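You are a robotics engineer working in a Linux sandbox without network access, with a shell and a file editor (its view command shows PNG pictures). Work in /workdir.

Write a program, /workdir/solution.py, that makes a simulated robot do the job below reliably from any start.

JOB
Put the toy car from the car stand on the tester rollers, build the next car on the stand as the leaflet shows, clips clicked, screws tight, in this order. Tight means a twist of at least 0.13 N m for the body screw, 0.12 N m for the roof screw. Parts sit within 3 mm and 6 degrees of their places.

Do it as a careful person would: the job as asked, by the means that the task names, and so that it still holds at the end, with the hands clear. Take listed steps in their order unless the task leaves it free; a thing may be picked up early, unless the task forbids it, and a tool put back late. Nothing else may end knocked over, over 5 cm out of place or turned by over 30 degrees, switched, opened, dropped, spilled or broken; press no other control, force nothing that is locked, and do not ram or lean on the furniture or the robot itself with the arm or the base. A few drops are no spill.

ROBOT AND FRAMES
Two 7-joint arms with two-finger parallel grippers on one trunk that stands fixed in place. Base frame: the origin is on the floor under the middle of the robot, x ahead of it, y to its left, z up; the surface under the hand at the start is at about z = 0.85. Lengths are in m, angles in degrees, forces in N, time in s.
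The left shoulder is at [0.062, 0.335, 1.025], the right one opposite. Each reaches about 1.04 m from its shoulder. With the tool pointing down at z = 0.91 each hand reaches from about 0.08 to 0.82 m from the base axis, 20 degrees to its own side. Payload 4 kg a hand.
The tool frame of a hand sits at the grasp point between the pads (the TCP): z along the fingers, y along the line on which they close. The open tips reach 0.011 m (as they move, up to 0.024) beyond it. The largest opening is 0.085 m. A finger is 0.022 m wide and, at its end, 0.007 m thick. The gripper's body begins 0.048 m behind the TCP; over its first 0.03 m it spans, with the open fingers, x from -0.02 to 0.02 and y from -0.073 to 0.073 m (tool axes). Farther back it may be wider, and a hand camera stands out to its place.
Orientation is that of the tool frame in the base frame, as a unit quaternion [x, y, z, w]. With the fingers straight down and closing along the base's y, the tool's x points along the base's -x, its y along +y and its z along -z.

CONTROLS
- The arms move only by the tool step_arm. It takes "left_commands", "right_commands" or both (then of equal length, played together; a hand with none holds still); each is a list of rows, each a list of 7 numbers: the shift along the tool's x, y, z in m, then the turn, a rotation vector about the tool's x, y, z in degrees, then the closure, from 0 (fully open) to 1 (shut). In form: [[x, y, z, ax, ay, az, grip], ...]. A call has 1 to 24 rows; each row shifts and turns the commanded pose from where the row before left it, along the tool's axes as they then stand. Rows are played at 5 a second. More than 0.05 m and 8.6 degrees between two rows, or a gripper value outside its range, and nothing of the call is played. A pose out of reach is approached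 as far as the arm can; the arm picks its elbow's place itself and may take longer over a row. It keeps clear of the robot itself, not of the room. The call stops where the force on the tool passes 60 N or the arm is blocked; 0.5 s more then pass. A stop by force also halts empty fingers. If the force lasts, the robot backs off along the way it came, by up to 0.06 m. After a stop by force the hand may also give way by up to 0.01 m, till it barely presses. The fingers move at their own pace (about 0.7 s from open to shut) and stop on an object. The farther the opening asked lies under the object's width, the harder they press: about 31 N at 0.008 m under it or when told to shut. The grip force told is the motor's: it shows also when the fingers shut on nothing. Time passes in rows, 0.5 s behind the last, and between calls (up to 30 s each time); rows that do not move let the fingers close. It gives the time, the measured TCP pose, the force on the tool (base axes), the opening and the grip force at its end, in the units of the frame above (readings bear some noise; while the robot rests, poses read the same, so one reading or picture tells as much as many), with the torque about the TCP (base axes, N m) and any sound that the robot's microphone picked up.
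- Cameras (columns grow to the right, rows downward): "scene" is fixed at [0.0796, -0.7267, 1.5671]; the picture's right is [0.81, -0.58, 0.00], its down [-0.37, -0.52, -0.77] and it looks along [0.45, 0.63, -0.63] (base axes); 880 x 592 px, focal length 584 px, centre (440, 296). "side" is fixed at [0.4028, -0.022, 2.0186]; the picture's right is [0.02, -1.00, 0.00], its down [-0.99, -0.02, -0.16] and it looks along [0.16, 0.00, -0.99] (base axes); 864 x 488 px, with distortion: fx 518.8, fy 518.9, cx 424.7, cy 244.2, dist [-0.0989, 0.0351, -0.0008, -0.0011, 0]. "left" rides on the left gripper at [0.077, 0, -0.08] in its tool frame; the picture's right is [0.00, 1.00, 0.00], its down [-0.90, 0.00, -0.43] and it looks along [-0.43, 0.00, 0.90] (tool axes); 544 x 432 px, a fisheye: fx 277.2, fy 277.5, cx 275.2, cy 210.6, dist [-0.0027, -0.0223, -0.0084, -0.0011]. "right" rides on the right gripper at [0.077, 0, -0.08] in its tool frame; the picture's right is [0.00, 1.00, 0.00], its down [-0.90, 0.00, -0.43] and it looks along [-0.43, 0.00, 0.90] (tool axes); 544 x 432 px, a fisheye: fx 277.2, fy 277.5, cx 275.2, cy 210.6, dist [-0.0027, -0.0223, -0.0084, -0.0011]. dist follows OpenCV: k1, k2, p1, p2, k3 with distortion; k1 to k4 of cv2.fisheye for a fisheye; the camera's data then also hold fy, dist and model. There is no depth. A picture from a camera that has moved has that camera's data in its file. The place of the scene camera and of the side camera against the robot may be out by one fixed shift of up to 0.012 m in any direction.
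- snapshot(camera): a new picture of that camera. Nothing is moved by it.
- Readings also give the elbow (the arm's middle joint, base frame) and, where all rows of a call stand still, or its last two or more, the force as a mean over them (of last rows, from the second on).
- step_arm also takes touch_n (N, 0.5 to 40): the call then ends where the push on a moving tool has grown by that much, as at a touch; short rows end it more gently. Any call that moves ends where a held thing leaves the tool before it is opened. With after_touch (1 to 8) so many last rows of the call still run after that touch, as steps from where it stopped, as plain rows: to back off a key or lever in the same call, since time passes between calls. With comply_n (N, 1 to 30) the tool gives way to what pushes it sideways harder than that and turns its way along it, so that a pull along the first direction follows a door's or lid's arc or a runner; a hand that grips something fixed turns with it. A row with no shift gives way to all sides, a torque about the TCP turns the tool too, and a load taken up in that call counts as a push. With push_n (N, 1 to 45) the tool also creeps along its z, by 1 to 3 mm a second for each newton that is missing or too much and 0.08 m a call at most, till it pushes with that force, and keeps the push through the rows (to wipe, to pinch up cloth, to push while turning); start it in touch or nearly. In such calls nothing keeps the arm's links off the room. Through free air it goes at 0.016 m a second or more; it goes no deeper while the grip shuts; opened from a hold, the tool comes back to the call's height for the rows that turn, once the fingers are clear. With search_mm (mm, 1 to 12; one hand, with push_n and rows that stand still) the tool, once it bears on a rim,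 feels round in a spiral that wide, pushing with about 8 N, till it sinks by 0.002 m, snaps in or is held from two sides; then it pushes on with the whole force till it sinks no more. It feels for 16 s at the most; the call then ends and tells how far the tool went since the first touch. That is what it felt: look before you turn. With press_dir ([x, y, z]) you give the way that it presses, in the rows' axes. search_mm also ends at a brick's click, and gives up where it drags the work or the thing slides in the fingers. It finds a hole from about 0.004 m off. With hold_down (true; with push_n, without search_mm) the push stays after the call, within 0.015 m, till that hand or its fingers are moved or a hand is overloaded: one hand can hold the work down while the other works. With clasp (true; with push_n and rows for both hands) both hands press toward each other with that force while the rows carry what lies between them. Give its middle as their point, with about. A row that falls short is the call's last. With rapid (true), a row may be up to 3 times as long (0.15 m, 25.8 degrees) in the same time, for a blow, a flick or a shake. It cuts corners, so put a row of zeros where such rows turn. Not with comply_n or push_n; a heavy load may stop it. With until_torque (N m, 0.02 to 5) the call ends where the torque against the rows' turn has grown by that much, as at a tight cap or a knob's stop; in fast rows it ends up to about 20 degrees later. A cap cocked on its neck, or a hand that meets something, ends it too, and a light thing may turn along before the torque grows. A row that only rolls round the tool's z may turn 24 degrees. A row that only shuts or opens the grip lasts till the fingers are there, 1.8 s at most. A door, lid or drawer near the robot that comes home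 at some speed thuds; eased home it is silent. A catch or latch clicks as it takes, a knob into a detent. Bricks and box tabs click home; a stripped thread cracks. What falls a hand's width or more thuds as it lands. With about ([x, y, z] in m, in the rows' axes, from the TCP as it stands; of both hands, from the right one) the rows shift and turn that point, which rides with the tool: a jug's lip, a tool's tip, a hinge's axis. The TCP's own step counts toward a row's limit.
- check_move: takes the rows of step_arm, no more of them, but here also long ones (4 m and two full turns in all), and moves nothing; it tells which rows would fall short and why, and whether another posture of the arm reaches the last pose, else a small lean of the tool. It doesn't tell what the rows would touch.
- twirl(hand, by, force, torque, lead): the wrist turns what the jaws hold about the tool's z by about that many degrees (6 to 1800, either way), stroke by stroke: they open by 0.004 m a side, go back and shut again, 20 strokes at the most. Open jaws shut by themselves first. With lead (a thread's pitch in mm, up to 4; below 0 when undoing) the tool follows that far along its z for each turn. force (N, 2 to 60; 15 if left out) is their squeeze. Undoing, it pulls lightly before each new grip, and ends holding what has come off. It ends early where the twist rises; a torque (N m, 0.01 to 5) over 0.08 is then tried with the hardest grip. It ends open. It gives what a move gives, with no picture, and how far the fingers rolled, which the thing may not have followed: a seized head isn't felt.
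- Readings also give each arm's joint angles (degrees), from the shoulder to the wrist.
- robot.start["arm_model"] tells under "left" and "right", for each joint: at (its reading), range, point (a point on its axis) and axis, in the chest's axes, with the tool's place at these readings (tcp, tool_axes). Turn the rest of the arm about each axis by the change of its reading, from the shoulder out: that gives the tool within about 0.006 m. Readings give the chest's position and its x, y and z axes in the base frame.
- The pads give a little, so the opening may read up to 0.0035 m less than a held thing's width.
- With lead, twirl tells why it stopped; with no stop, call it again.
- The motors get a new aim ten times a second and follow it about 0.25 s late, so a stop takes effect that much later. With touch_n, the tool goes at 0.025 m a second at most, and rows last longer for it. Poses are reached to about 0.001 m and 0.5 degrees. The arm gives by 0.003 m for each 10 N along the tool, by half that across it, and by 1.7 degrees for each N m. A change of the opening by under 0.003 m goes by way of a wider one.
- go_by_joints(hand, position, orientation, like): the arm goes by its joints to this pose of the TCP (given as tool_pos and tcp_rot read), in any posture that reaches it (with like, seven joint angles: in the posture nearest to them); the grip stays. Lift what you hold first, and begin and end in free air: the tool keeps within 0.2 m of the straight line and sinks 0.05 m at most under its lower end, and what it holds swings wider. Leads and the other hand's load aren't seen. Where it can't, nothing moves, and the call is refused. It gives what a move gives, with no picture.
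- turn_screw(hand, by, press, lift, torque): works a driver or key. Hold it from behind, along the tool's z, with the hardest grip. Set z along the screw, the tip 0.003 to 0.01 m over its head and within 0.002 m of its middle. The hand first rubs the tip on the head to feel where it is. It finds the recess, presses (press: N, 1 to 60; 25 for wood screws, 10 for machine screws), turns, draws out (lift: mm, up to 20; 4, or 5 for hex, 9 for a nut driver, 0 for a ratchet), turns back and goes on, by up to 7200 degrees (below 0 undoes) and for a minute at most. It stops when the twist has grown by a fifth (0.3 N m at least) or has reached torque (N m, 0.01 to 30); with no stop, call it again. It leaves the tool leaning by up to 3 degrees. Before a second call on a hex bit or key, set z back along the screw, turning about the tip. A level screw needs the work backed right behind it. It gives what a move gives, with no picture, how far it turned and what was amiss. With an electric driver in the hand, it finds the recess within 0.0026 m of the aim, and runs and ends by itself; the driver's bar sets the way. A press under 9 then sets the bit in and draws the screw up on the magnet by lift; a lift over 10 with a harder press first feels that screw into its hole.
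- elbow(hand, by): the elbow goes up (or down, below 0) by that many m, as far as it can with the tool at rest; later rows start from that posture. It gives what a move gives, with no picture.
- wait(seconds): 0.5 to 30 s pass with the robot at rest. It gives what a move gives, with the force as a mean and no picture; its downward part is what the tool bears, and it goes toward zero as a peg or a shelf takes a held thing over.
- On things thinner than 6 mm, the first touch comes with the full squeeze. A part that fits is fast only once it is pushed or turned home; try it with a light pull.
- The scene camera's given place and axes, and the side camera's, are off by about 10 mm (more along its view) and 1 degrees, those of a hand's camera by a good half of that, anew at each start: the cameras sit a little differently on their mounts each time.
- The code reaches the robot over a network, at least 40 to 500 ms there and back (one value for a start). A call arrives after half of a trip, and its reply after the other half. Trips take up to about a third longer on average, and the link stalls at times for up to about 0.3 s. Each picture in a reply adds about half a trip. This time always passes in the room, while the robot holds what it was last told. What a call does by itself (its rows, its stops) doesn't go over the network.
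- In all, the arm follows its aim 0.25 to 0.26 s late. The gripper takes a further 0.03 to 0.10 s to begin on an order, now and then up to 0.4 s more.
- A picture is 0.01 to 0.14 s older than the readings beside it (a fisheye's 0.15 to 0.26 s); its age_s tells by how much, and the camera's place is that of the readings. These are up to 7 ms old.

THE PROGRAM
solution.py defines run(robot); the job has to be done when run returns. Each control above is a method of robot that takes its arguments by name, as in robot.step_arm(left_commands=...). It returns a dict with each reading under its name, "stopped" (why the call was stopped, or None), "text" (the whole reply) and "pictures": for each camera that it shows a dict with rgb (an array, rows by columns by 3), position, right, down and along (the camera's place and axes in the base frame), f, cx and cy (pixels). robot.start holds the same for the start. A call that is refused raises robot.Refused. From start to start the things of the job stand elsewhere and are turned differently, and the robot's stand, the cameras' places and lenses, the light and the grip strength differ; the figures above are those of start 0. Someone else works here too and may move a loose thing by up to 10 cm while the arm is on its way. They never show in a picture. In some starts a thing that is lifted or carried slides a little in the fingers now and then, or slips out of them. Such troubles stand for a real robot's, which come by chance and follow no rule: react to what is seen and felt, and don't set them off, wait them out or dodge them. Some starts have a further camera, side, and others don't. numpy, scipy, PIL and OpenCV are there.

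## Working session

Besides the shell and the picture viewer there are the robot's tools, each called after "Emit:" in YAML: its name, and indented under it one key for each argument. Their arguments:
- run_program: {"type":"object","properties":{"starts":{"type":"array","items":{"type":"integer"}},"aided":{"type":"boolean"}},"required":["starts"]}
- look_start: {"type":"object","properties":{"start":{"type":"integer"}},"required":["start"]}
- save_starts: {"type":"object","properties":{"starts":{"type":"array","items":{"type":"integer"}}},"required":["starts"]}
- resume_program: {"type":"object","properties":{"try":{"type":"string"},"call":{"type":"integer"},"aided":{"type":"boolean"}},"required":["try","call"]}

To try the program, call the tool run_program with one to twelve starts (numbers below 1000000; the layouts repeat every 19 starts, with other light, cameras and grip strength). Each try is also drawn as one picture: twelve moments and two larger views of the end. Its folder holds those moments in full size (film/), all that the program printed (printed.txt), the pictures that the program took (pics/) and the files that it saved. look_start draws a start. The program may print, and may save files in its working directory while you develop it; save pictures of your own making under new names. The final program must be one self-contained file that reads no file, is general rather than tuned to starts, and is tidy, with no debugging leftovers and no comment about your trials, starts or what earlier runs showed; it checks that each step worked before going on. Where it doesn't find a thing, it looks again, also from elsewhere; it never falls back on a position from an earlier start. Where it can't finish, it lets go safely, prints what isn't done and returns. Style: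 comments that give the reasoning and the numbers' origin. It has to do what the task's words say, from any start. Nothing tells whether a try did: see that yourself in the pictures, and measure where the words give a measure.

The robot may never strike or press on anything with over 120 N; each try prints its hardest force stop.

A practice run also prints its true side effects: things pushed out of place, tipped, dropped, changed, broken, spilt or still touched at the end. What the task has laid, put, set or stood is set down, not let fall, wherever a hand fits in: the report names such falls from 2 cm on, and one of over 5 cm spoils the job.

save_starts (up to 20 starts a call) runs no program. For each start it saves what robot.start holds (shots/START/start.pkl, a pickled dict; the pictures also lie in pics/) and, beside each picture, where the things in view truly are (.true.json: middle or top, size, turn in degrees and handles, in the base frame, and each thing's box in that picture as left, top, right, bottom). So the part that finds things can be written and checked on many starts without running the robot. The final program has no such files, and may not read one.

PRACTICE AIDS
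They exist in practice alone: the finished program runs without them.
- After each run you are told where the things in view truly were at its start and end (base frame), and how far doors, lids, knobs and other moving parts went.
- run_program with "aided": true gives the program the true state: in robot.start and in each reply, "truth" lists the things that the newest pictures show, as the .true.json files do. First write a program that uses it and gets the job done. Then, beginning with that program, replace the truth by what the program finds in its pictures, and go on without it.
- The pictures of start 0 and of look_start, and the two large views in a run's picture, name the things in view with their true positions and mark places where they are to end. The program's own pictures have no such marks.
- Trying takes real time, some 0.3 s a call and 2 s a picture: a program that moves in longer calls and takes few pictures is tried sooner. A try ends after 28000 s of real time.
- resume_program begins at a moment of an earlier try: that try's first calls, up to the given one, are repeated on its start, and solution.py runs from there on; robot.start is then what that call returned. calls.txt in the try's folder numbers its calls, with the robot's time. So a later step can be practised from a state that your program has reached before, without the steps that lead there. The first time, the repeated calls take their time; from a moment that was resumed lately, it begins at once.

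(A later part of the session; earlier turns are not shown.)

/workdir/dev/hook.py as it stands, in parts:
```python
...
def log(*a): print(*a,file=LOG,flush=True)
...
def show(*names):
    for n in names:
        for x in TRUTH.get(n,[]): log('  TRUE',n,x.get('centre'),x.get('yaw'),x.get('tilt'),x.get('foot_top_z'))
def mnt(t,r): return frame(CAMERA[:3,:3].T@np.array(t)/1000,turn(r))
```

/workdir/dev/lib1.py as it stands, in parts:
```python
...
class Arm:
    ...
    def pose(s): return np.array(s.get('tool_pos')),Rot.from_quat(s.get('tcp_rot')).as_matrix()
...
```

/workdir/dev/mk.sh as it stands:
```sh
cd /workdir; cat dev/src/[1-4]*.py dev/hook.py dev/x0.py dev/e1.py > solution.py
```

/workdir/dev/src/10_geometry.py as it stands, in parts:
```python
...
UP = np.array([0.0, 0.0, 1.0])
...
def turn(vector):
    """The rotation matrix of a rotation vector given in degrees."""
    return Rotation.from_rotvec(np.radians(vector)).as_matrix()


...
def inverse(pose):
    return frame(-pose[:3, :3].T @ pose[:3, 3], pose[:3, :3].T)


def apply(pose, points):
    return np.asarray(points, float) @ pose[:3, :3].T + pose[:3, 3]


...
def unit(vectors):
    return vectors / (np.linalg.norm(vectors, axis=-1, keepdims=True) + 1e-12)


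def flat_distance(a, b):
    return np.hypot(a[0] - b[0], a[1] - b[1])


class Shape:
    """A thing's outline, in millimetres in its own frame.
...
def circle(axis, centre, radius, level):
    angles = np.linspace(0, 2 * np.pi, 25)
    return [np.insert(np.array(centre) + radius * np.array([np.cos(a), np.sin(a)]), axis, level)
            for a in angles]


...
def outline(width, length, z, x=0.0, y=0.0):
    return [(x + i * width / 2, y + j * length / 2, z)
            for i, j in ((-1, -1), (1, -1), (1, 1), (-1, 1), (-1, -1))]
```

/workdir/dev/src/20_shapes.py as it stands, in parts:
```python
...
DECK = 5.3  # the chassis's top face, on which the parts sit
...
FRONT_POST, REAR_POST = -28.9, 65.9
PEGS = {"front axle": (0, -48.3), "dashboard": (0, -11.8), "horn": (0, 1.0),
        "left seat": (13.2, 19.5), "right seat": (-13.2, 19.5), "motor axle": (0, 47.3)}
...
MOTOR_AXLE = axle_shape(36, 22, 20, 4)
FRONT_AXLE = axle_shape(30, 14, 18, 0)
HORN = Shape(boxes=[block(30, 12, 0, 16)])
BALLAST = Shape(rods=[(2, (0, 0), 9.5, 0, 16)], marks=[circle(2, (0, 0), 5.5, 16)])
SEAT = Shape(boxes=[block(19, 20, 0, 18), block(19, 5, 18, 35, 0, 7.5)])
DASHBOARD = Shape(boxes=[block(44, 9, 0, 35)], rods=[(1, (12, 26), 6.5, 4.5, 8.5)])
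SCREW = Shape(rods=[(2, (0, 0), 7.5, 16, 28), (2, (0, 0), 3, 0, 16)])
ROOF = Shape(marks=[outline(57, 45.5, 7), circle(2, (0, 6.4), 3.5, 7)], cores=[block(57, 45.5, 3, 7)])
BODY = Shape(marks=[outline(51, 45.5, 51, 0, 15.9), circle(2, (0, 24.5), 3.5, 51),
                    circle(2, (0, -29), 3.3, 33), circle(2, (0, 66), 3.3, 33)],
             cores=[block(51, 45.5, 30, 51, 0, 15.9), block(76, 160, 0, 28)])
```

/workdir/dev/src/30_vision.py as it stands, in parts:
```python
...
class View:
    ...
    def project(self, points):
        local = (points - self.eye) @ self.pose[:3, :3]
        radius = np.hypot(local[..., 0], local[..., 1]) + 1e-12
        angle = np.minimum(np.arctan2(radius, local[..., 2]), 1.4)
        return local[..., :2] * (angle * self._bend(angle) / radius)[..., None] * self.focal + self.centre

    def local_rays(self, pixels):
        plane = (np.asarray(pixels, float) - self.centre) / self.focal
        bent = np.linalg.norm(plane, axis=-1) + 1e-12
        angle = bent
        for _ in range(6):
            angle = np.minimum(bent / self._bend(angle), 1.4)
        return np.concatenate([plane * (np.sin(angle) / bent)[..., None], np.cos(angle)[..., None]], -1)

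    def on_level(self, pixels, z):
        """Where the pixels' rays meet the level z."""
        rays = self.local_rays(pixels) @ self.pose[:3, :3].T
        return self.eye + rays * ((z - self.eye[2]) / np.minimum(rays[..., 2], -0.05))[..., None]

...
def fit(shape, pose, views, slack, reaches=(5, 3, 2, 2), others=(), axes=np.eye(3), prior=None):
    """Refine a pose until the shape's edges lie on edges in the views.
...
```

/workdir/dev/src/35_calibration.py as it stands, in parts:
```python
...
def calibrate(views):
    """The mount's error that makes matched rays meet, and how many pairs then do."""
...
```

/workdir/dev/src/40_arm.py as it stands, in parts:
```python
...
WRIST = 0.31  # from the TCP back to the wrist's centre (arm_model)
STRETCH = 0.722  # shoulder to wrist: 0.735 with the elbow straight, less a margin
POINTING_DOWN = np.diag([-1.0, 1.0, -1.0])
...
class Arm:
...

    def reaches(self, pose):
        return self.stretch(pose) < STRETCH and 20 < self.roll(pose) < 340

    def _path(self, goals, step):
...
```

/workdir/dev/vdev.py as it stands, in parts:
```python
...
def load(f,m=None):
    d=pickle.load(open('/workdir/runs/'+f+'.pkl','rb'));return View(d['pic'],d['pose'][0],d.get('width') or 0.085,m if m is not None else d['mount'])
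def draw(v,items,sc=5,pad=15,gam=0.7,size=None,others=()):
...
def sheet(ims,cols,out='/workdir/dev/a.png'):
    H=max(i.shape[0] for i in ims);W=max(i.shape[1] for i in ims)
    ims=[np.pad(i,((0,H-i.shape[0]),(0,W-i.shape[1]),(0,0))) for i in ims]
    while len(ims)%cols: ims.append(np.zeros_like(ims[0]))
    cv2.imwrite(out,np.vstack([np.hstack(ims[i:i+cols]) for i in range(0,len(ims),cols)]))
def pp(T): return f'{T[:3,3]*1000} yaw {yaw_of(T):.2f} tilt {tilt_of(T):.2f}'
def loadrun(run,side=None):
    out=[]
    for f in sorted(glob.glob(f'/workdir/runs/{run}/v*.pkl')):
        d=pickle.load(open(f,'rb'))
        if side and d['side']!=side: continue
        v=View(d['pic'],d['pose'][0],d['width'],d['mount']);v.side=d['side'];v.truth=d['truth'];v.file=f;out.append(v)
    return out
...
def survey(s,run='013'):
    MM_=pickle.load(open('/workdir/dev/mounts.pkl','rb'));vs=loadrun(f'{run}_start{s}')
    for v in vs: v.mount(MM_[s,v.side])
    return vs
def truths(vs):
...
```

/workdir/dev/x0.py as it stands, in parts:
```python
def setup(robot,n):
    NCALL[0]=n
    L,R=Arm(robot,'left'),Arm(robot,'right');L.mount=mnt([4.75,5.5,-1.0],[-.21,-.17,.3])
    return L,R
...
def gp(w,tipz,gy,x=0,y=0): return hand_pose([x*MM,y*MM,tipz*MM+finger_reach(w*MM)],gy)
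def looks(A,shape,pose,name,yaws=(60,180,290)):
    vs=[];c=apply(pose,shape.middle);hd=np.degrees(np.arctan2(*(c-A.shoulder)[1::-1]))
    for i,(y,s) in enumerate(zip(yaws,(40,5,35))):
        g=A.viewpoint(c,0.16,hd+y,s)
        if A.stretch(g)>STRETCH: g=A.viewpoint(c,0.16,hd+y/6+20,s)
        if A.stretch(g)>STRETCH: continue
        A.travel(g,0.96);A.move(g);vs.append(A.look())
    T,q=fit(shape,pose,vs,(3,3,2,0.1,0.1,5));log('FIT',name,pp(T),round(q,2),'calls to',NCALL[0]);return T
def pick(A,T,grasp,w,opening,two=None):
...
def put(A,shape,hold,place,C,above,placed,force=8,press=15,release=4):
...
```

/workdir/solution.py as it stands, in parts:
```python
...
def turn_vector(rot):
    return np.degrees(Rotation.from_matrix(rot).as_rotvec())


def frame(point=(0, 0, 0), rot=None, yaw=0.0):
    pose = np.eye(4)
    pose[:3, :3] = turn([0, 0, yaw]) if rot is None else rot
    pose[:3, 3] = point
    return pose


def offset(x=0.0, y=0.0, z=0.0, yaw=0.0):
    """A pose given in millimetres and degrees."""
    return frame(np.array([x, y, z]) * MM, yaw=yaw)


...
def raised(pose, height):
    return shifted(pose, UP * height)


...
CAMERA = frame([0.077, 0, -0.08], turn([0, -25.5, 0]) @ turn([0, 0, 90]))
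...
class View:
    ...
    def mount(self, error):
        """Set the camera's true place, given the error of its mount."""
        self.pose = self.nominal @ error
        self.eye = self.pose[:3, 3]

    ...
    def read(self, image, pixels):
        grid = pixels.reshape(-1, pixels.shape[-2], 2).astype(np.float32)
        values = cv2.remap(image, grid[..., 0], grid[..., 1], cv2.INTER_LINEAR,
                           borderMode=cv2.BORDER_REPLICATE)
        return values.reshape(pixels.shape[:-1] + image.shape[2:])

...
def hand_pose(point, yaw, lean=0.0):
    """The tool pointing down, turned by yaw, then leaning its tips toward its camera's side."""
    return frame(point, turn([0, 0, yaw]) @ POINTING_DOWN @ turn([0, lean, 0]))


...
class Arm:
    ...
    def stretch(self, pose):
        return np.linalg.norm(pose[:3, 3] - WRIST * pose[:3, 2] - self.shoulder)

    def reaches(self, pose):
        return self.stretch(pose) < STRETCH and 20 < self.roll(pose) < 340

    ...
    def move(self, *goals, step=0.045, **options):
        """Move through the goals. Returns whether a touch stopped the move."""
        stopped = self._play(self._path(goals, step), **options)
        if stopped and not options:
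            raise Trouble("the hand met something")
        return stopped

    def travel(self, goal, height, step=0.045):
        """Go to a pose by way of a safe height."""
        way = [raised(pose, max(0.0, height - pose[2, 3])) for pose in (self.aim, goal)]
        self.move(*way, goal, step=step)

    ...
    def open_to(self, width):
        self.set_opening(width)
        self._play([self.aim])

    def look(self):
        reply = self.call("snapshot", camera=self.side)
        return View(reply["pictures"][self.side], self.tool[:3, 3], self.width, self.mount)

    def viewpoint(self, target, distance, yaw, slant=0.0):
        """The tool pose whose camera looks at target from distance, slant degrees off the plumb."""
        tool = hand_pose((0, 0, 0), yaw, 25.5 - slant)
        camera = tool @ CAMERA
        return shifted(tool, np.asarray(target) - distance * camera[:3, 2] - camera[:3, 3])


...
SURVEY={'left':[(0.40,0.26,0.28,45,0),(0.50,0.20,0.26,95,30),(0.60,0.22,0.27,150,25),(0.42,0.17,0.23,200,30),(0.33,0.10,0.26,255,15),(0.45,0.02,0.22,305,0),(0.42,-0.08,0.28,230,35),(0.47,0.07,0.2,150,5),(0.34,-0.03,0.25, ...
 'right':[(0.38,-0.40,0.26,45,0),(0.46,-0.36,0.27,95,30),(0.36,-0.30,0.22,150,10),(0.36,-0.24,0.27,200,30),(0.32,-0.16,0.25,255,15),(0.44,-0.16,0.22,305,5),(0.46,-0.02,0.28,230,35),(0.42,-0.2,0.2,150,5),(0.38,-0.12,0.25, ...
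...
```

View /workdir/dev/a.png

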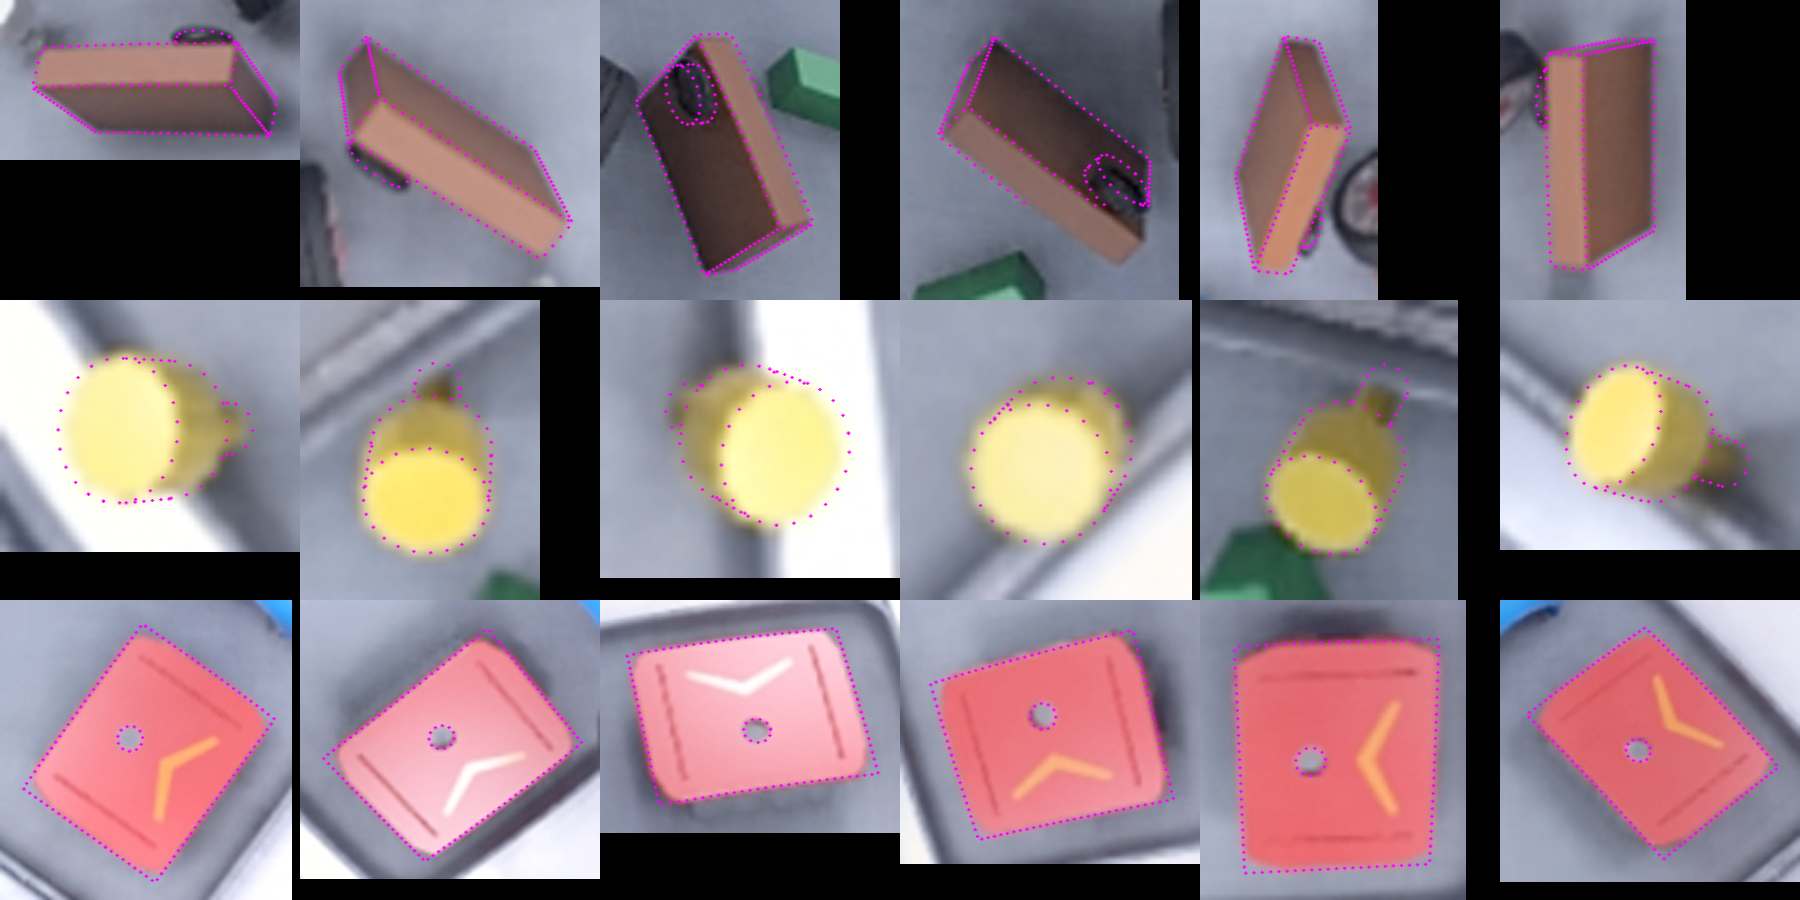

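```bash
cd /workdir; sed -n '1,2p' dev/e1.py > dev/x1.py; cat >> dev/x1.py <<'EOF'
def dsurvey(A):
    vs=[]
    for x,y,d,roll,sl in SURVEY[A.side]:
        hd=np.degrees(np.arctan2(y-A.shoulder[1],x-A.shoulder[0]))
        g=A.viewpoint((x,y,0.86),d,hd+A.sign*roll,sl)
        A.move(g,g);A.move(g);vs.append(A.look())
    A.mount,n=calibrate(vs);log('MOUNT',A.side,np.round(CAMERA[:3,:3]@A.mount[:3,3]*1000,2).tolist(),np.round(turn_vector(A.mount[:3,:3]),2).tolist(),n)
def peek(A,c,d,yaw,sl,h=1.0):
    g=A.viewpoint(c,d,yaw,sl)
    if not A.reaches(g): log('noreach',c,yaw,A.stretch(g),A.roll(g));return
    A.travel(g,h);A.move(g);return A.look()
PARK={'left':hand_pose((0.3,0.55,1.15),120),'right':hand_pose((0.3,-0.55,1.15),-120)}
EOF
echo 'cd /workdir; cat dev/src/[1-4]*.py dev/hook.py dev/x0.py dev/x1.py dev/e1.py > solution.py' > dev/mk.sh
sed -i 's/rods=\[(1, (12, 26), 6.5, 4.5, 8.5)\]/rods=[(1, (12, 26), 7.5, 5, 8.5)]/; s/(2, (0, 0), 3, 0, 16)/(2, (0, 0), 2, 0, 16)/' dev/src/20_shapes.py
cat > dev/e1.py <<'EOF'
def run(robot):
    L,R=setup(robot,259);L.closure=1-L.width/0.085
    L.move(PARK['left']);L.open_to(0.085)
    dsurvey(R)
    b=(0.491,-0.215,0.875)
    for y,sl,d in [(180,60,0.2),(90,60,0.22),(270,60,0.22),(135,45,0.18),(225,10,0.17)]: peek(R,b,d,y,sl)
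    for y,sl,d in [(180,62,0.15),(90,62,0.15),(270,30,0.14)]: peek(R,(0.399,-0.2725,0.87),d,y+(60 if y==180 else 0),sl)
    for y,sl,d in [(130,65,0.15),(270,62,0.15)]: peek(R,(0.523,0.054,0.868),d,y,sl)
    R.travel(PARK['right'],1.0)
    C=frame([0.6355,0.2919,0.8882],yaw=-34.5)
    placed=[(s,offset(*xy,DECK)) for s,xy in [(MOTOR_AXLE,PEGS['motor axle']),(FRONT_AXLE,PEGS['front axle']),(HORN,PEGS['horn']),(BALLAST,(0,FRONT_POST)),(SEAT,PEGS['left seat'])]]
    for name,shape,T,g,w,op,two,xy,tn in [
        ('seat',SEAT,frame([0.324,-0.18,0.85],yaw=-28),gp(5,22,180,0,7.5),5,16,None,PEGS['right seat'],'bucket seat'),
        ('dash',DASHBOARD,frame([0.332,-0.286,0.85],yaw=73)@offset(0,-2),gp(44,16,90),44,54,None,PEGS['dashboard'],'dashboard')]:
        log('==',name)
        T=looks(L,shape,T,name)
        hold=pick(L,T,g,w,op,two)
        pl=offset(*xy,DECK)
        C=put(L,shape,hold,pl,C,9,placed,release=5);placed.append((shape,pl));show(tn,'chassis')
    for y,sl,d in [(55,25,0.15),(145,45,0.16),(235,40,0.16)]: peek(L,C[:3,3]+[0,0,0.01],d,y,sl)
    L.travel(PARK['left'],1.0)
    print(time.time()-T0)
EOF
sh dev/mk.sh; python3 - <<'EOF'
exec(open('/workdir/dev/vdev.py').read())
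st=pickle.load(open('/workdir/shots/0/start.pkl','rb'))
class Rb: start=st
A=Arm(Rb,'left')
exec(open('/workdir/dev/x0.py').read())
for T,g in [(frame([0.324,-0.18,0.85],yaw=-28),gp(5,22,180,0,7.5)),(frame([0.332,-0.286,0.85],yaw=73),gp(44,16,90))]:
    G=T@g;print(A.roll(G),A.stretch(G),A.stretch(raised(G,0.96-G[2,3])))
EOF
```

```text
214.4223541481001 0.6013913690744463 0.6236782047553958
229.50143432404792 0.6988341455038247 0.7201152685508064
```

Emit:
resume_program:
  try: "012_start10"
  call: 259
  aided: true

```text
start 10: the program crashed; ended at 533 s after 30 calls; force stops 0; side effects: driver switch is still touched; picture: runs/014_start10/film.png
truly, at the start (base frame, m): toy car middle [0.637, 0.292, 0.915], turned -35.0 degrees; tester rollers top [0.835, -0.015, 0.899], turned -90.0 degrees; chassis middle [0.399, 0.085, 0.878], turned 0.0 degrees; ballast weight middle [0.41, -0.119, 0.862], turned 65.0 degrees; body shell middle [0.491, -0.215, 0.88], turned 0.0 degrees; front axle middle [0.489, -0.01, 0.878], turned 0.0 degrees; motor axle middle [0.489, -0.075, 0.879], turned 0.0 degrees; dashboard middle [0.332, -0.286, 0.867], turned 73.0 degrees; horn unit middle [0.394, -0.043, 0.862], turned -51.0 degrees; bucket seat middle [0.319, -0.087, 0.867], turned -62.0 degrees; bucket seat middle [0.324, -0.18, 0.867], turned -28.0 degrees; roof panel middle [0.399, -0.273, 0.869], turned 0.0 degrees; body screw middle [0.493, 0.278, 0.864], turned -23.0 degrees; body screw middle [0.523, 0.054, 0.868], turned 85.0 degrees; roof screw middle [0.328, 0.119, 0.864], turned 10.0 degrees; direction switch middle [0.665, -0.165, 1.039], slid to -0.005 (shut -0.005, open 0.005)
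truly, at the end (base frame, m): toy car middle [0.834, -0.013, 0.934], turned -89.0 degrees; tester rollers top [0.835, -0.015, 0.899], turned -90.0 degrees; chassis middle [0.636, 0.293, 0.902], turned -34.0 degrees; ballast weight middle [0.62, 0.268, 0.9], turned 34.0 degrees; body shell middle [0.491, -0.215, 0.88], turned 0.0 degrees; front axle middle [0.609, 0.252, 0.902], turned -34.0 degrees; motor axle middle [0.663, 0.332, 0.903], turned -34.0 degrees; dashboard middle [0.332, -0.286, 0.867], turned 73.0 degrees; horn unit middle [0.636, 0.293, 0.901], turned -33.0 degrees; bucket seat middle [0.658, 0.301, 0.91], turned -35.0 degrees; bucket seat middle [0.324, -0.18, 0.867], turned -28.0 degrees; roof panel middle [0.399, -0.273, 0.869], turned 0.0 degrees; body screw middle [0.493, 0.278, 0.864], turned -23.0 degrees; body screw middle [0.523, 0.054, 0.868], turned 85.0 degrees; roof screw middle [0.328, 0.119, 0.864], turned 10.0 degrees; direction switch middle [0.672, -0.172, 1.041], slid to -0.005 (shut -0.005, open 0.005)
truly, parts that move: direction switch slides from -5 (shut) to 5 (open) mm: -5 at the start, -5 to -5 on the way, -5 at the end; front axle left wheel turns from 0 (shut) to 360 (open) degrees: -0 at the start, -0.4 to -0 on the way, -0.4 at the end; motor axle right wheel turns from 0 (shut) to 360 (open) degrees: -0 at the start, -0 to -0 on the way, -0 at the end; motor axle left wheel turns from 0 (shut) to 360 (open) degrees: -0 at the start, -0 to -0 on the way, 0 at the end; front axle right wheel turns from 0 (shut) to 360 (open) degrees: 0 at the start, -0.1 to 0 on the way, -0.1 at the end
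Traceback (most recent call last):
  File "solution.py", line 681, in run
    for y,sl,d in [(180,60,0.2),(90,60,0.22),(270,60,0.22),(135,45,0.18),(225,10,0.17)]: peek(R,b,d,y,sl)
                                                                                         ~~~~^^^^^^^^^^^^
  File "solution.py", line 674, in peek
    A.travel(g,h);A.move(g);return A.look()
    ~~~~~~~~^^^^^
  File "solution.py", line 554, in travel
    self.move(*way, goal, step=step)
    ~~~~~~~~~^^^^^^^^^^^^^^^^^^^^^^^
  File "solution.py", line 546, in move
    stopped = self._play(self._path(goals, step), **options)
  File "solution.py", line 529, in _play
    raise Trouble("a pose is out of reach")
<run_path>.Trouble: a pose is out of reach
```

```bash
cd /workdir; cut -c1-200 runs/014_start10/log.txt | tail -12; grep MOUNT runs/014_start10/log.txt
```

```text
#279 snap
#280 r   [ 530.7  -34.8 1022.3] y168.2 [1.9 9.4] F [0.2, -0.8, -0.3] Tz -0.01 w 85.0 0.1 
#281 r   [ 530.4  -34.6 1022.3] y168.2 [1.9 9.4] F [0.0, -0.1, 0.1] Tz 0.02 w 85.0 0.1 
#282 snap
#283 r   [ 402.7 -222.6  957.1] y-129.3 [ 15.9 -13.1] F [0.2, 0.1, -0.2] Tz -0.02 w 85.0 0.1 
#284 r   [ 402.8 -222.6  957.5] y-129.4 [ 15.7 -13.1] F [-0.1, 0.2, 0.2] Tz -0.03 w 85.0 0.0 
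#285 snap
#286 r   [336.4 -87.9 997.6] y-36.1 [-5.5 -8. ] F [0.3, -0.4, 0.7] Tz 0.0 w 85.0 0.1 
#287 r   [336.4 -88.  997.6] y-36.3 [-5.6 -7.9] F [-0.3, 1.1, -0.9] Tz 0.02 w 85.0 0.1 
#288 snap
MOUNT right [-0.65, 0.16, -5.93] [-0.46, 0.26, -0.05] 290
#289 r   [ 539.  -204.3 1002.9] y-168.6 [-0.4 29.9] F [-0.7, 0.2, 2.7] Tz 0.13 w 85.0 0.1 right hand out of reach, approached as far as the arm can: row 19 (row 19: joint 6 at its end (1 is at the sho
MOUNT right [-0.65, 0.16, -5.93] [-0.46, 0.26, -0.05] 290
```

```bash
cd /workdir
python3 - <<'EOF'
import re
p='/workdir/dev/src/40_arm.py';s=open(p).read()
s=s.replace('''STRETCH = 0.722''','''UPPER_ARM, FOREARM = 0.421, 0.314
STRETCH = 0.722''')
s=s.replace('''    def reaches(self, pose):
        return self.stretch(pose) < STRETCH and 20 < self.roll(pose) < 340
''','''    def bend(self, pose):
        """The angle between forearm and tool with the elbow up; the joint ends at 120 degrees."""
        line = pose[:3, 3] - WRIST * pose[:3, 2] - self.shoulder
        length = np.linalg.norm(line)
        cosine = np.clip((length ** 2 + FOREARM ** 2 - UPPER_ARM ** 2) / (2 * length * FOREARM), -1, 1)
        forearm = turn(unit(np.cross(UP, line)) * np.degrees(np.arccos(cosine))) @ unit(line)
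        return np.degrees(np.arccos(np.clip(forearm @ pose[:3, 2], -1, 1)))

    def reaches(self, pose):
        return 0.3 < self.stretch(pose) < STRETCH and 20 < self.roll(pose) < 340 and self.bend(pose) < 112
''')
open(p,'w').write(s)
p='/workdir/dev/x0.py';s=open(p).read()
s=s.replace("L.mount=mnt([4.75,5.5,-1.0],[-.21,-.17,.3])","L.mount=mnt([4.75,5.5,-1.0],[-.21,-.17,.3]);R.mount=mnt([-.65,.16,-5.93],[-.46,.26,-.05])")
open(p,'w').write(s)
EOF
cat > dev/e1.py <<'EOF'
def run(robot):
    L,R=setup(robot,0)
    L.move(PARK['left'])
    b=(0.491,-0.215,0.875)
    def P(*a):
        try: peek(*a)
        except Trouble as e: log(e)
    for y,sl,d in [(-25,62,0.2),(-70,62,0.22),(-90,30,0.17),(-150,20,0.17),(-270,25,0.17),(-270,60,0.22),(-310,60,0.2)]: P(R,b,d,y,sl)
    for y,sl,d in [(-270,65,0.15),(-180,55,0.15),(-90,30,0.14),(-20,65,0.15)]: P(R,(0.399,-0.2725,0.87),d,y,sl)
    for y,sl,d in [(-20,65,0.14),(-90,65,0.14)]: P(R,(0.332,-0.286,0.87),d,y,sl)
    R.travel(PARK['right'],1.0)
    for y,sl,d in [(70,68,0.14),(270,68,0.14)]: P(L,(0.493,0.278,0.864),d,y,sl)
    for y,sl,d in [(270,68,0.14),(20,68,0.14)]: P(L,(0.328,0.119,0.864),d,y,sl)
    for y,sl,d in [(325,60,0.2),(55,55,0.22),(55,20,0.17)]: P(L,(0.637,0.292,0.915),d,y,sl,1.03)
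    print(time.time()-T0)
EOF
sh dev/mk.sh
```

```text
(no output)
```

Emit:
run_program:
  starts: [10]
  aided: true

```text
start 10: the program ran to its end; ended at 108 s after 57 calls; force stops 0; side effects: none; picture: runs/015_start10/film.png
truly, at the start (base frame, m): toy car middle [0.637, 0.292, 0.915], turned -35.0 degrees; tester rollers top [0.835, -0.015, 0.899], turned -90.0 degrees; chassis middle [0.399, 0.085, 0.878], turned 0.0 degrees; ballast weight middle [0.41, -0.119, 0.862], turned 65.0 degrees; body shell middle [0.491, -0.215, 0.88], turned 0.0 degrees; front axle middle [0.489, -0.01, 0.878], turned 0.0 degrees; motor axle middle [0.489, -0.075, 0.879], turned 0.0 degrees; dashboard middle [0.332, -0.286, 0.867], turned 73.0 degrees; horn unit middle [0.394, -0.043, 0.862], turned -51.0 degrees; bucket seat middle [0.319, -0.087, 0.867], turned -62.0 degrees; bucket seat middle [0.324, -0.18, 0.867], turned -28.0 degrees; roof panel middle [0.399, -0.273, 0.869], turned 0.0 degrees; body screw middle [0.493, 0.278, 0.864], turned -23.0 degrees; body screw middle [0.523, 0.054, 0.868], turned 85.0 degrees; roof screw middle [0.328, 0.119, 0.864], turned 10.0 degrees; direction switch middle [0.665, -0.165, 1.039], slid to -0.005 (shut -0.005, open 0.005)
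truly, at the end (base frame, m): toy car middle [0.637, 0.292, 0.915], turned -35.0 degrees; tester rollers top [0.835, -0.015, 0.899], turned -90.0 degrees; chassis middle [0.399, 0.085, 0.878], turned 0.0 degrees; ballast weight middle [0.41, -0.119, 0.862], turned 65.0 degrees; body shell middle [0.491, -0.215, 0.88], turned 0.0 degrees; front axle middle [0.489, -0.01, 0.878], turned 0.0 degrees; motor axle middle [0.489, -0.075, 0.879], turned 0.0 degrees; dashboard middle [0.332, -0.286, 0.867], turned 73.0 degrees; horn unit middle [0.394, -0.043, 0.862], turned -51.0 degrees; bucket seat middle [0.319, -0.087, 0.867], turned -62.0 degrees; bucket seat middle [0.324, -0.18, 0.867], turned -28.0 degrees; roof panel middle [0.399, -0.273, 0.869], turned 0.0 degrees; body screw middle [0.493, 0.278, 0.864], turned -23.0 degrees; body screw middle [0.523, 0.054, 0.868], turned 85.0 degrees; roof screw middle [0.328, 0.119, 0.864], turned 10.0 degrees; car roof middle [0.647, 0.306, 0.941], turned -35.0 degrees
truly, parts that move: direction switch slides from -5 (shut) to 5 (open) mm: -5 at the start, -5 to -5 on the way, -5 at the end; motor axle right wheel turns from 0 (shut) to 360 (open) degrees: 0 at the start, 0 to 0 on the way, 0 at the end; front right wheel turns from 0 (shut) to 360 (open) degrees: -0 at the start, -0 to -0 on the way, -0 at the end; front axle right wheel turns from 0 (shut) to 360 (open) degrees: 0 at the start, 0 to 0 on the way, 0 at the end
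257.50426197052
```

```bash
cd /workdir; grep -E "noreach|reach" runs/015_start10/log.txt | cut -c1-150; cat > dev/t1.py <<'EOF'
exec(open('/workdir/dev/vdev.py').read())
vs=loadrun('015_start10');ims=[]
B=frame([0.491,-0.215,0.854])
for v in vs:
    c=v.on_level(v.centre,0.875);print(v.file[-9:],v.side,c,v.eye)
for v in vs:
    c=v.on_level(v.centre,0.875)
    if flat_distance(c,B[:3,3])<0.03: ims.append(draw(v,[(BODY,B)],size=620,pad=8,gam=1))
sheet(ims,3)
EOF
python3 dev/t1.py
```

```text
noreach (0.399, -0.2725, 0.87) -20 0.23175017626166342 292.6127370614089
noreach (0.332, -0.286, 0.87) -20 0.19170521603311388 279.5134613286276
noreach (0.328, 0.119, 0.864) 270 0.289289017145026 267.3264591465905
v0004.pkl right [ 0.5  -0.22  0.88] [ 0.33 -0.14  0.97]
v0007.pkl right [ 0.49 -0.22  0.88] [ 0.42 -0.03  0.98]
v0010.pkl right [ 0.49 -0.22  0.88] [ 0.49 -0.13  1.03]
v0013.pkl right [ 0.49 -0.22  0.88] [ 0.54 -0.19  1.04]
v0016.pkl right [ 0.49 -0.21  0.88] [ 0.49 -0.29  1.03]
v0019.pkl right [ 0.49 -0.21  0.88] [ 0.49 -0.41  0.99]
v0022.pkl right [ 0.49 -0.21  0.88] [ 0.38 -0.35  0.98]
v0025.pkl right [ 0.4  -0.27  0.88] [ 0.4  -0.41  0.94]
v0028.pkl right [ 0.4  -0.27  0.88] [ 0.52 -0.27  0.96]
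v0031.pkl right [ 0.4  -0.27  0.88] [ 0.4 -0.2  1. ]
v0034.pkl right [ 0.33 -0.28  0.88] [ 0.33 -0.16  0.93]
v0038.pkl left [0.48 0.25 0.88] [0.44 0.15 0.91]
v0042.pkl left [0.5  0.31 0.88] [0.5  0.41 0.92]
v0046.pkl left [0.29 0.11 0.88] [0.2  0.08 0.91]
v0050.pkl left [0.69 0.26 0.88] [0.49 0.4  1.01]
v0054.pkl left [0.66 0.34 0.88] [0.53 0.14 1.04]
v0057.pkl left [0.64 0.3  0.88] [0.6  0.24 1.08]
```

View /workdir/dev/a.png

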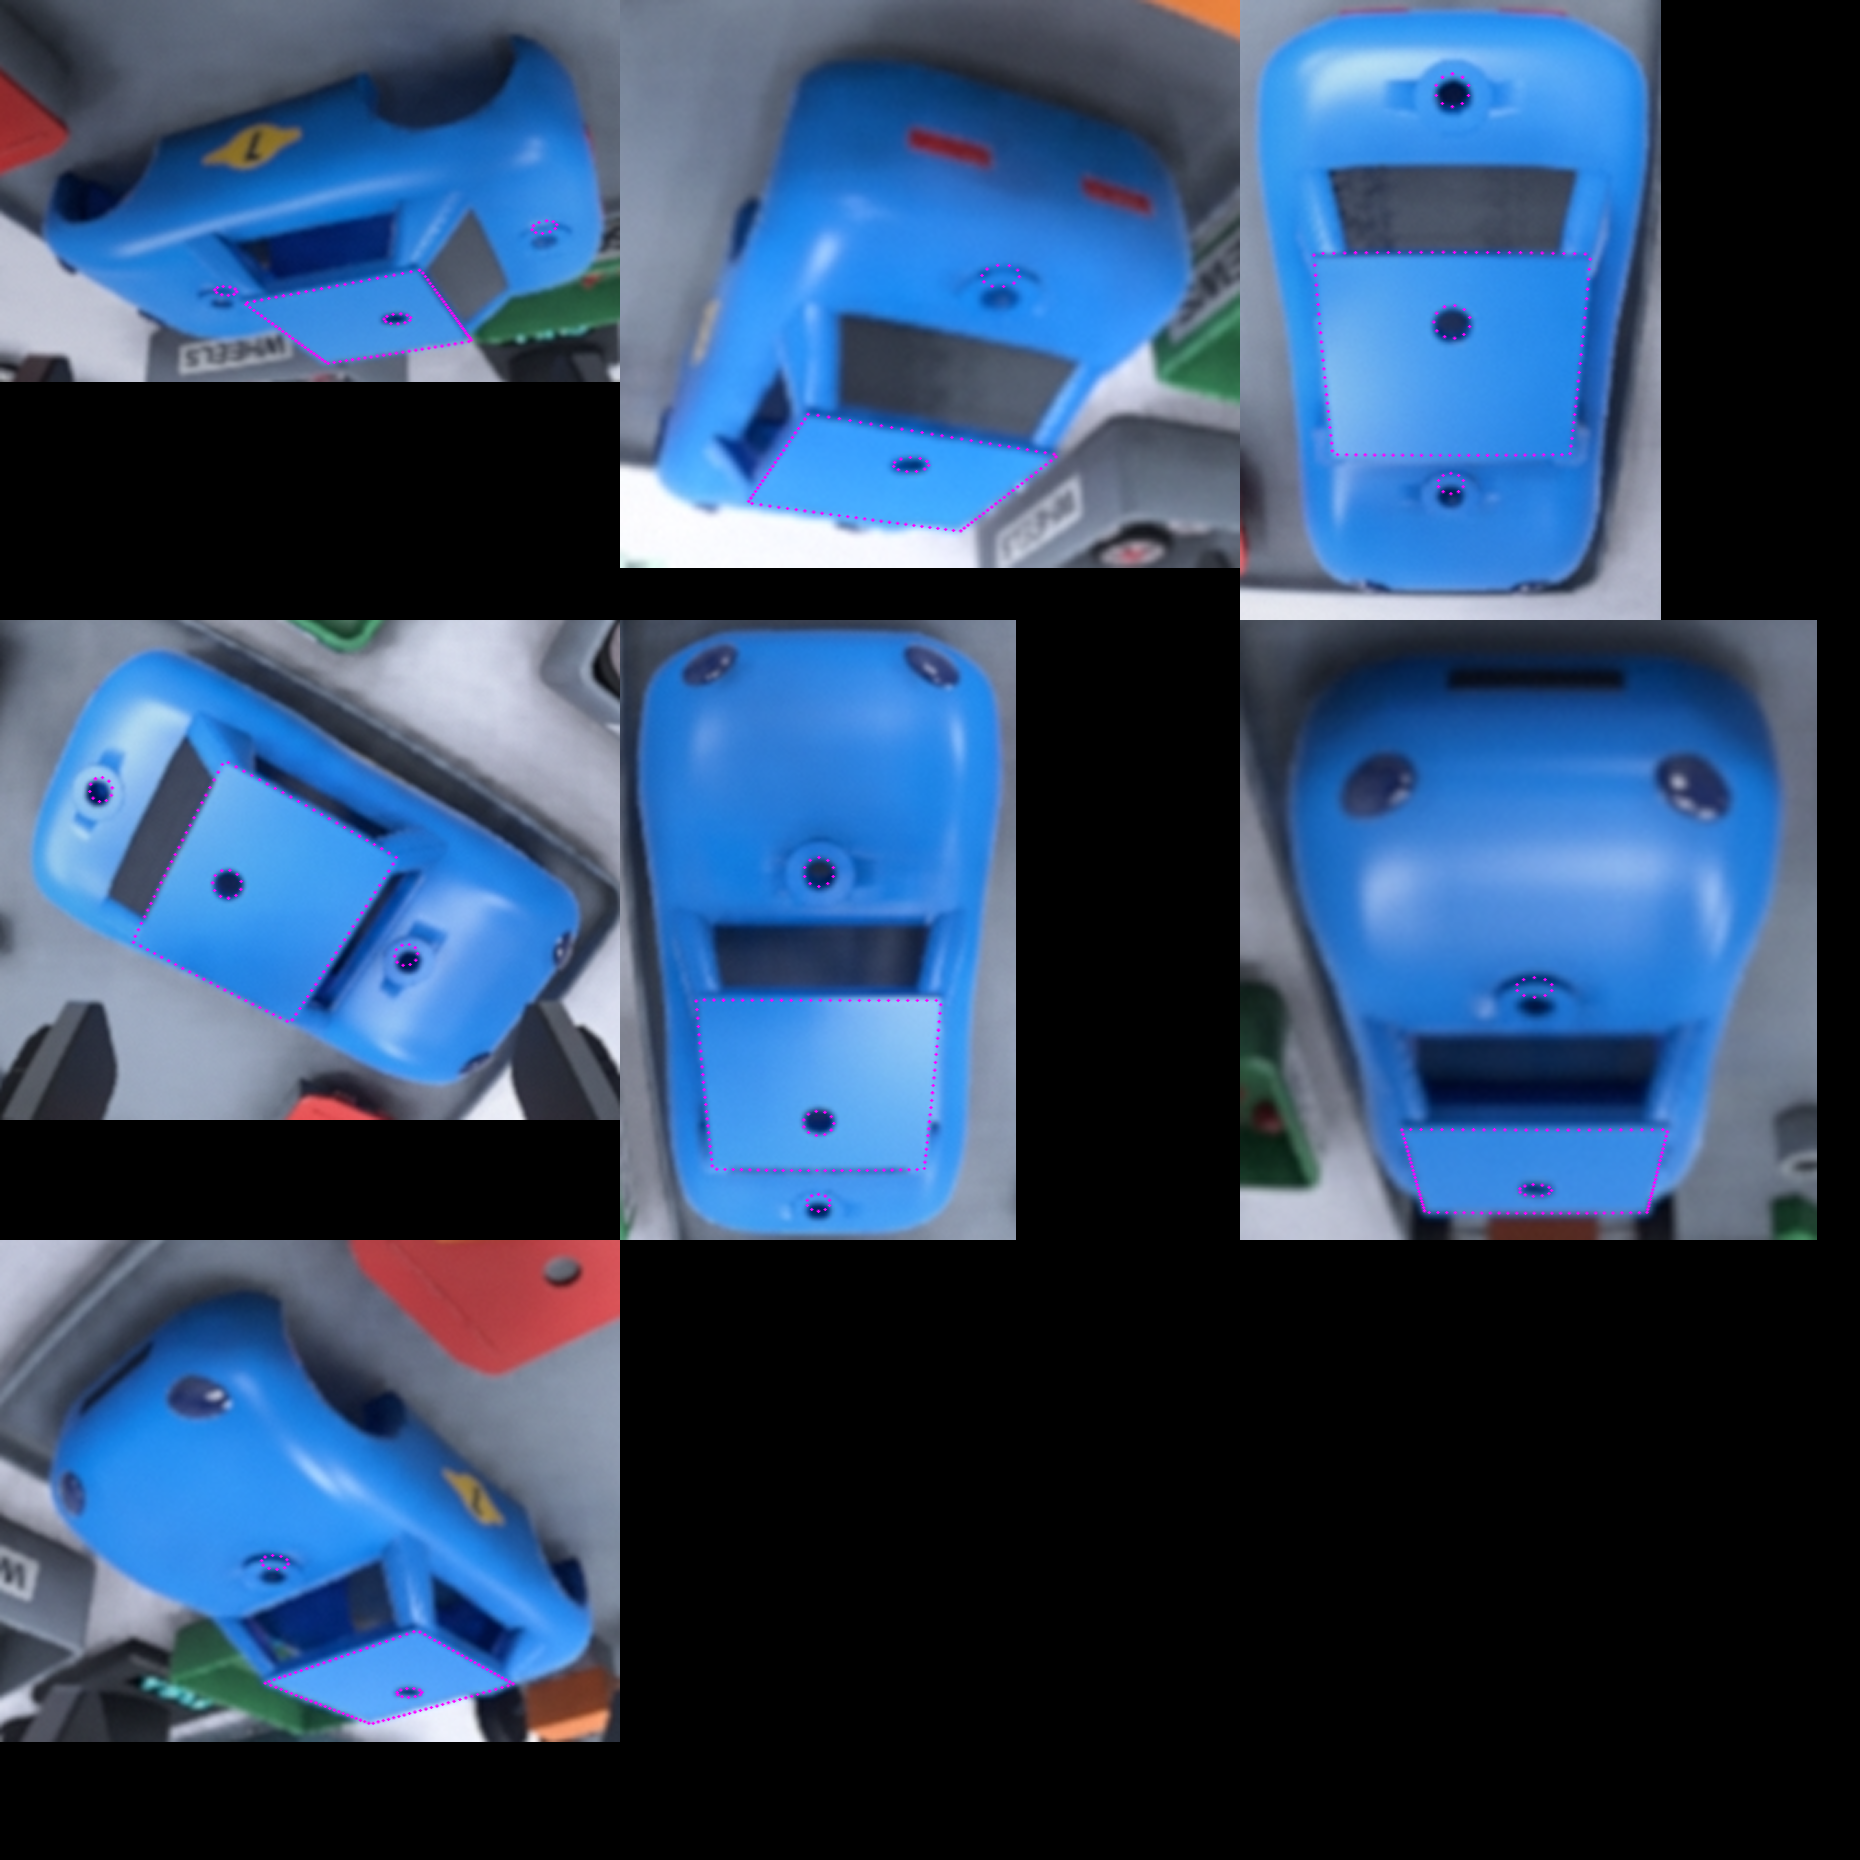

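```bash
cd /workdir; cat > dev/t1.py <<'EOF'
exec(open('/workdir/dev/vdev.py').read())
vs=loadrun('015_start10');B=frame([0.491,-0.215,0.854])
bv=vs[:7]
def geo(v,s,p,size=620,pad=8):
    px=v.project(apply(p,s.corners));lo=np.maximum(px.min(0)-pad,0).astype(int);hi=np.minimum(px.max(0)+pad,v.size).astype(int);return lo,size/max(hi-lo)
G=[geo(v,BODY,B) for v in bv]
def tri(*pts):
    A=np.zeros((3,3));b=np.zeros(3);L=[]
    for x,y in pts:
        k=int(x//620)+3*int(y//620);lo,sc=G[k];v=bv[k]
        px=(np.array([x%620,y%620])+.5)/sc-.5+lo;d=v.pose[:3,:3]@v.local_rays(px);P=np.eye(3)-np.outer(d,d);A+=P;b+=P@v.eye;L.append((P,v.eye))
    X=np.linalg.solve(A,b);return apply(inverse(B),X)*1000,round(max(np.linalg.norm(P@(X-e)) for P,e in L)*1000,1)
B2,q=fit(Shape(marks=[outline(51,45.5,51,0,15.9),circle(2,(0,24.5),3.5,51)]),B,bv,(3,3,2,.1,.1,3));print(pp(B2),q)
for y,z in((-29,37),(66,36),(24.5,51)):
    for r in (2.8,3.3):
        T,q=fit(Shape(marks=[circle(2,(0,y),r,z)]),B2,bv,(2,2,3,.01,.01,.01),reaches=(3,2,2,2));print(y,z,r,(inverse(B2)@T)[:3,3]*1000,round(q,2))
print('rear win low -x',tri((470,211),(840,313),(1328,170),(113,898)))
print('rear win low +x',tri((507,289),(1081,360),(1576,172),(192,737)))
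print('front win low -x',tri((928,926),(1660,1035),(383,1560)))
print('front win low +x',tri((712,926),(1414,1035),(240,1617)))
print('lamp -x',tri((932,665),(1692,786),(198,1396),(476,1062)))
print('lamp +x',tri((710,665),(1378,786),(72,1492),(563,950)))
print('grille +x top',tri((1448,687),(82,1412)),'-x',tri((1624,687),(152,1347)))
print('arch rear front corner',tri((368,75),(752,200)))
def lev(x,y,z):
    k=int(x//620)+3*int(y//620);lo,sc=G[k];v=bv[k]
    px=(np.array([x%620,y%620])+.5)/sc-.5+lo;return apply(inverse(B),v.on_level(px,0.854+z/1000))*1000
for p in [(163,137),(368,75),(518,37),(70,175),(275,100)]: print('bottom',lev(*p,0))
for p in [(1260,110),(1647,110),(1275,200),(1640,200),(640,750),(1000,750),(650,900),(992,900),(820,632),(1450,10),(680,642),(965,642)]: print('sil',lev(*p,10),lev(*p,20))
ims=[]
RF=frame([0.399,-0.2725,0.866])
for v in vs[7:10]: ims.append(draw(v,[(ROOF,RF)],size=450,pad=8,gam=1))
D=frame([0.332,-0.286,0.85],yaw=73)@offset(0,-2);D,q=fit(DASHBOARD,D,vs[7:11],(3,3,1,.1,.1,3));print(pp(D));ims.append(draw(vs[10],[(DASHBOARD,D)],size=450,pad=8,gam=.7))
S=frame([0.493,0.278,0.85]);S,q=fit(SCREW,S,vs[11:13],(2,2,1,.1,.1,.1));print(pp(S))
for v in vs[11:13]: ims.append(draw(v,[(SCREW,S)],size=450,pad=8,gam=1))
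ims.append(draw(vs[13],[(SCREW,frame([0.328,0.119,0.85]))],size=450,pad=8,gam=1.5))
OB=frame([0.6374,0.2917,0.8892],yaw=-35)
for v in vs[14:]: ims.append(draw(v,[(BODY,OB)],size=450,pad=12,gam=1))
sheet(ims,4)
EOF
python3 dev/t1.py
```

```text
Traceback (most recent call last):
  File "/workdir/dev/t1.py", line 13, in <module>
    B2,q=fit(Shape(marks=[outline(51,45.5,51,0,15.9),circle(2,(0,24.5),3.5,51)]),B,bv,(3,3,2,.1,.1,3));print(pp(B2),q)
             ~~~~~^^^^^^^^^^^^^^^^^^^^^^^^^^^^^^^^^^^^^^^^^^^^^^^^^^^^^^^^^^^^^^
  File "src", line 97, in __init__
ValueError: need at least one array to concatenate
```

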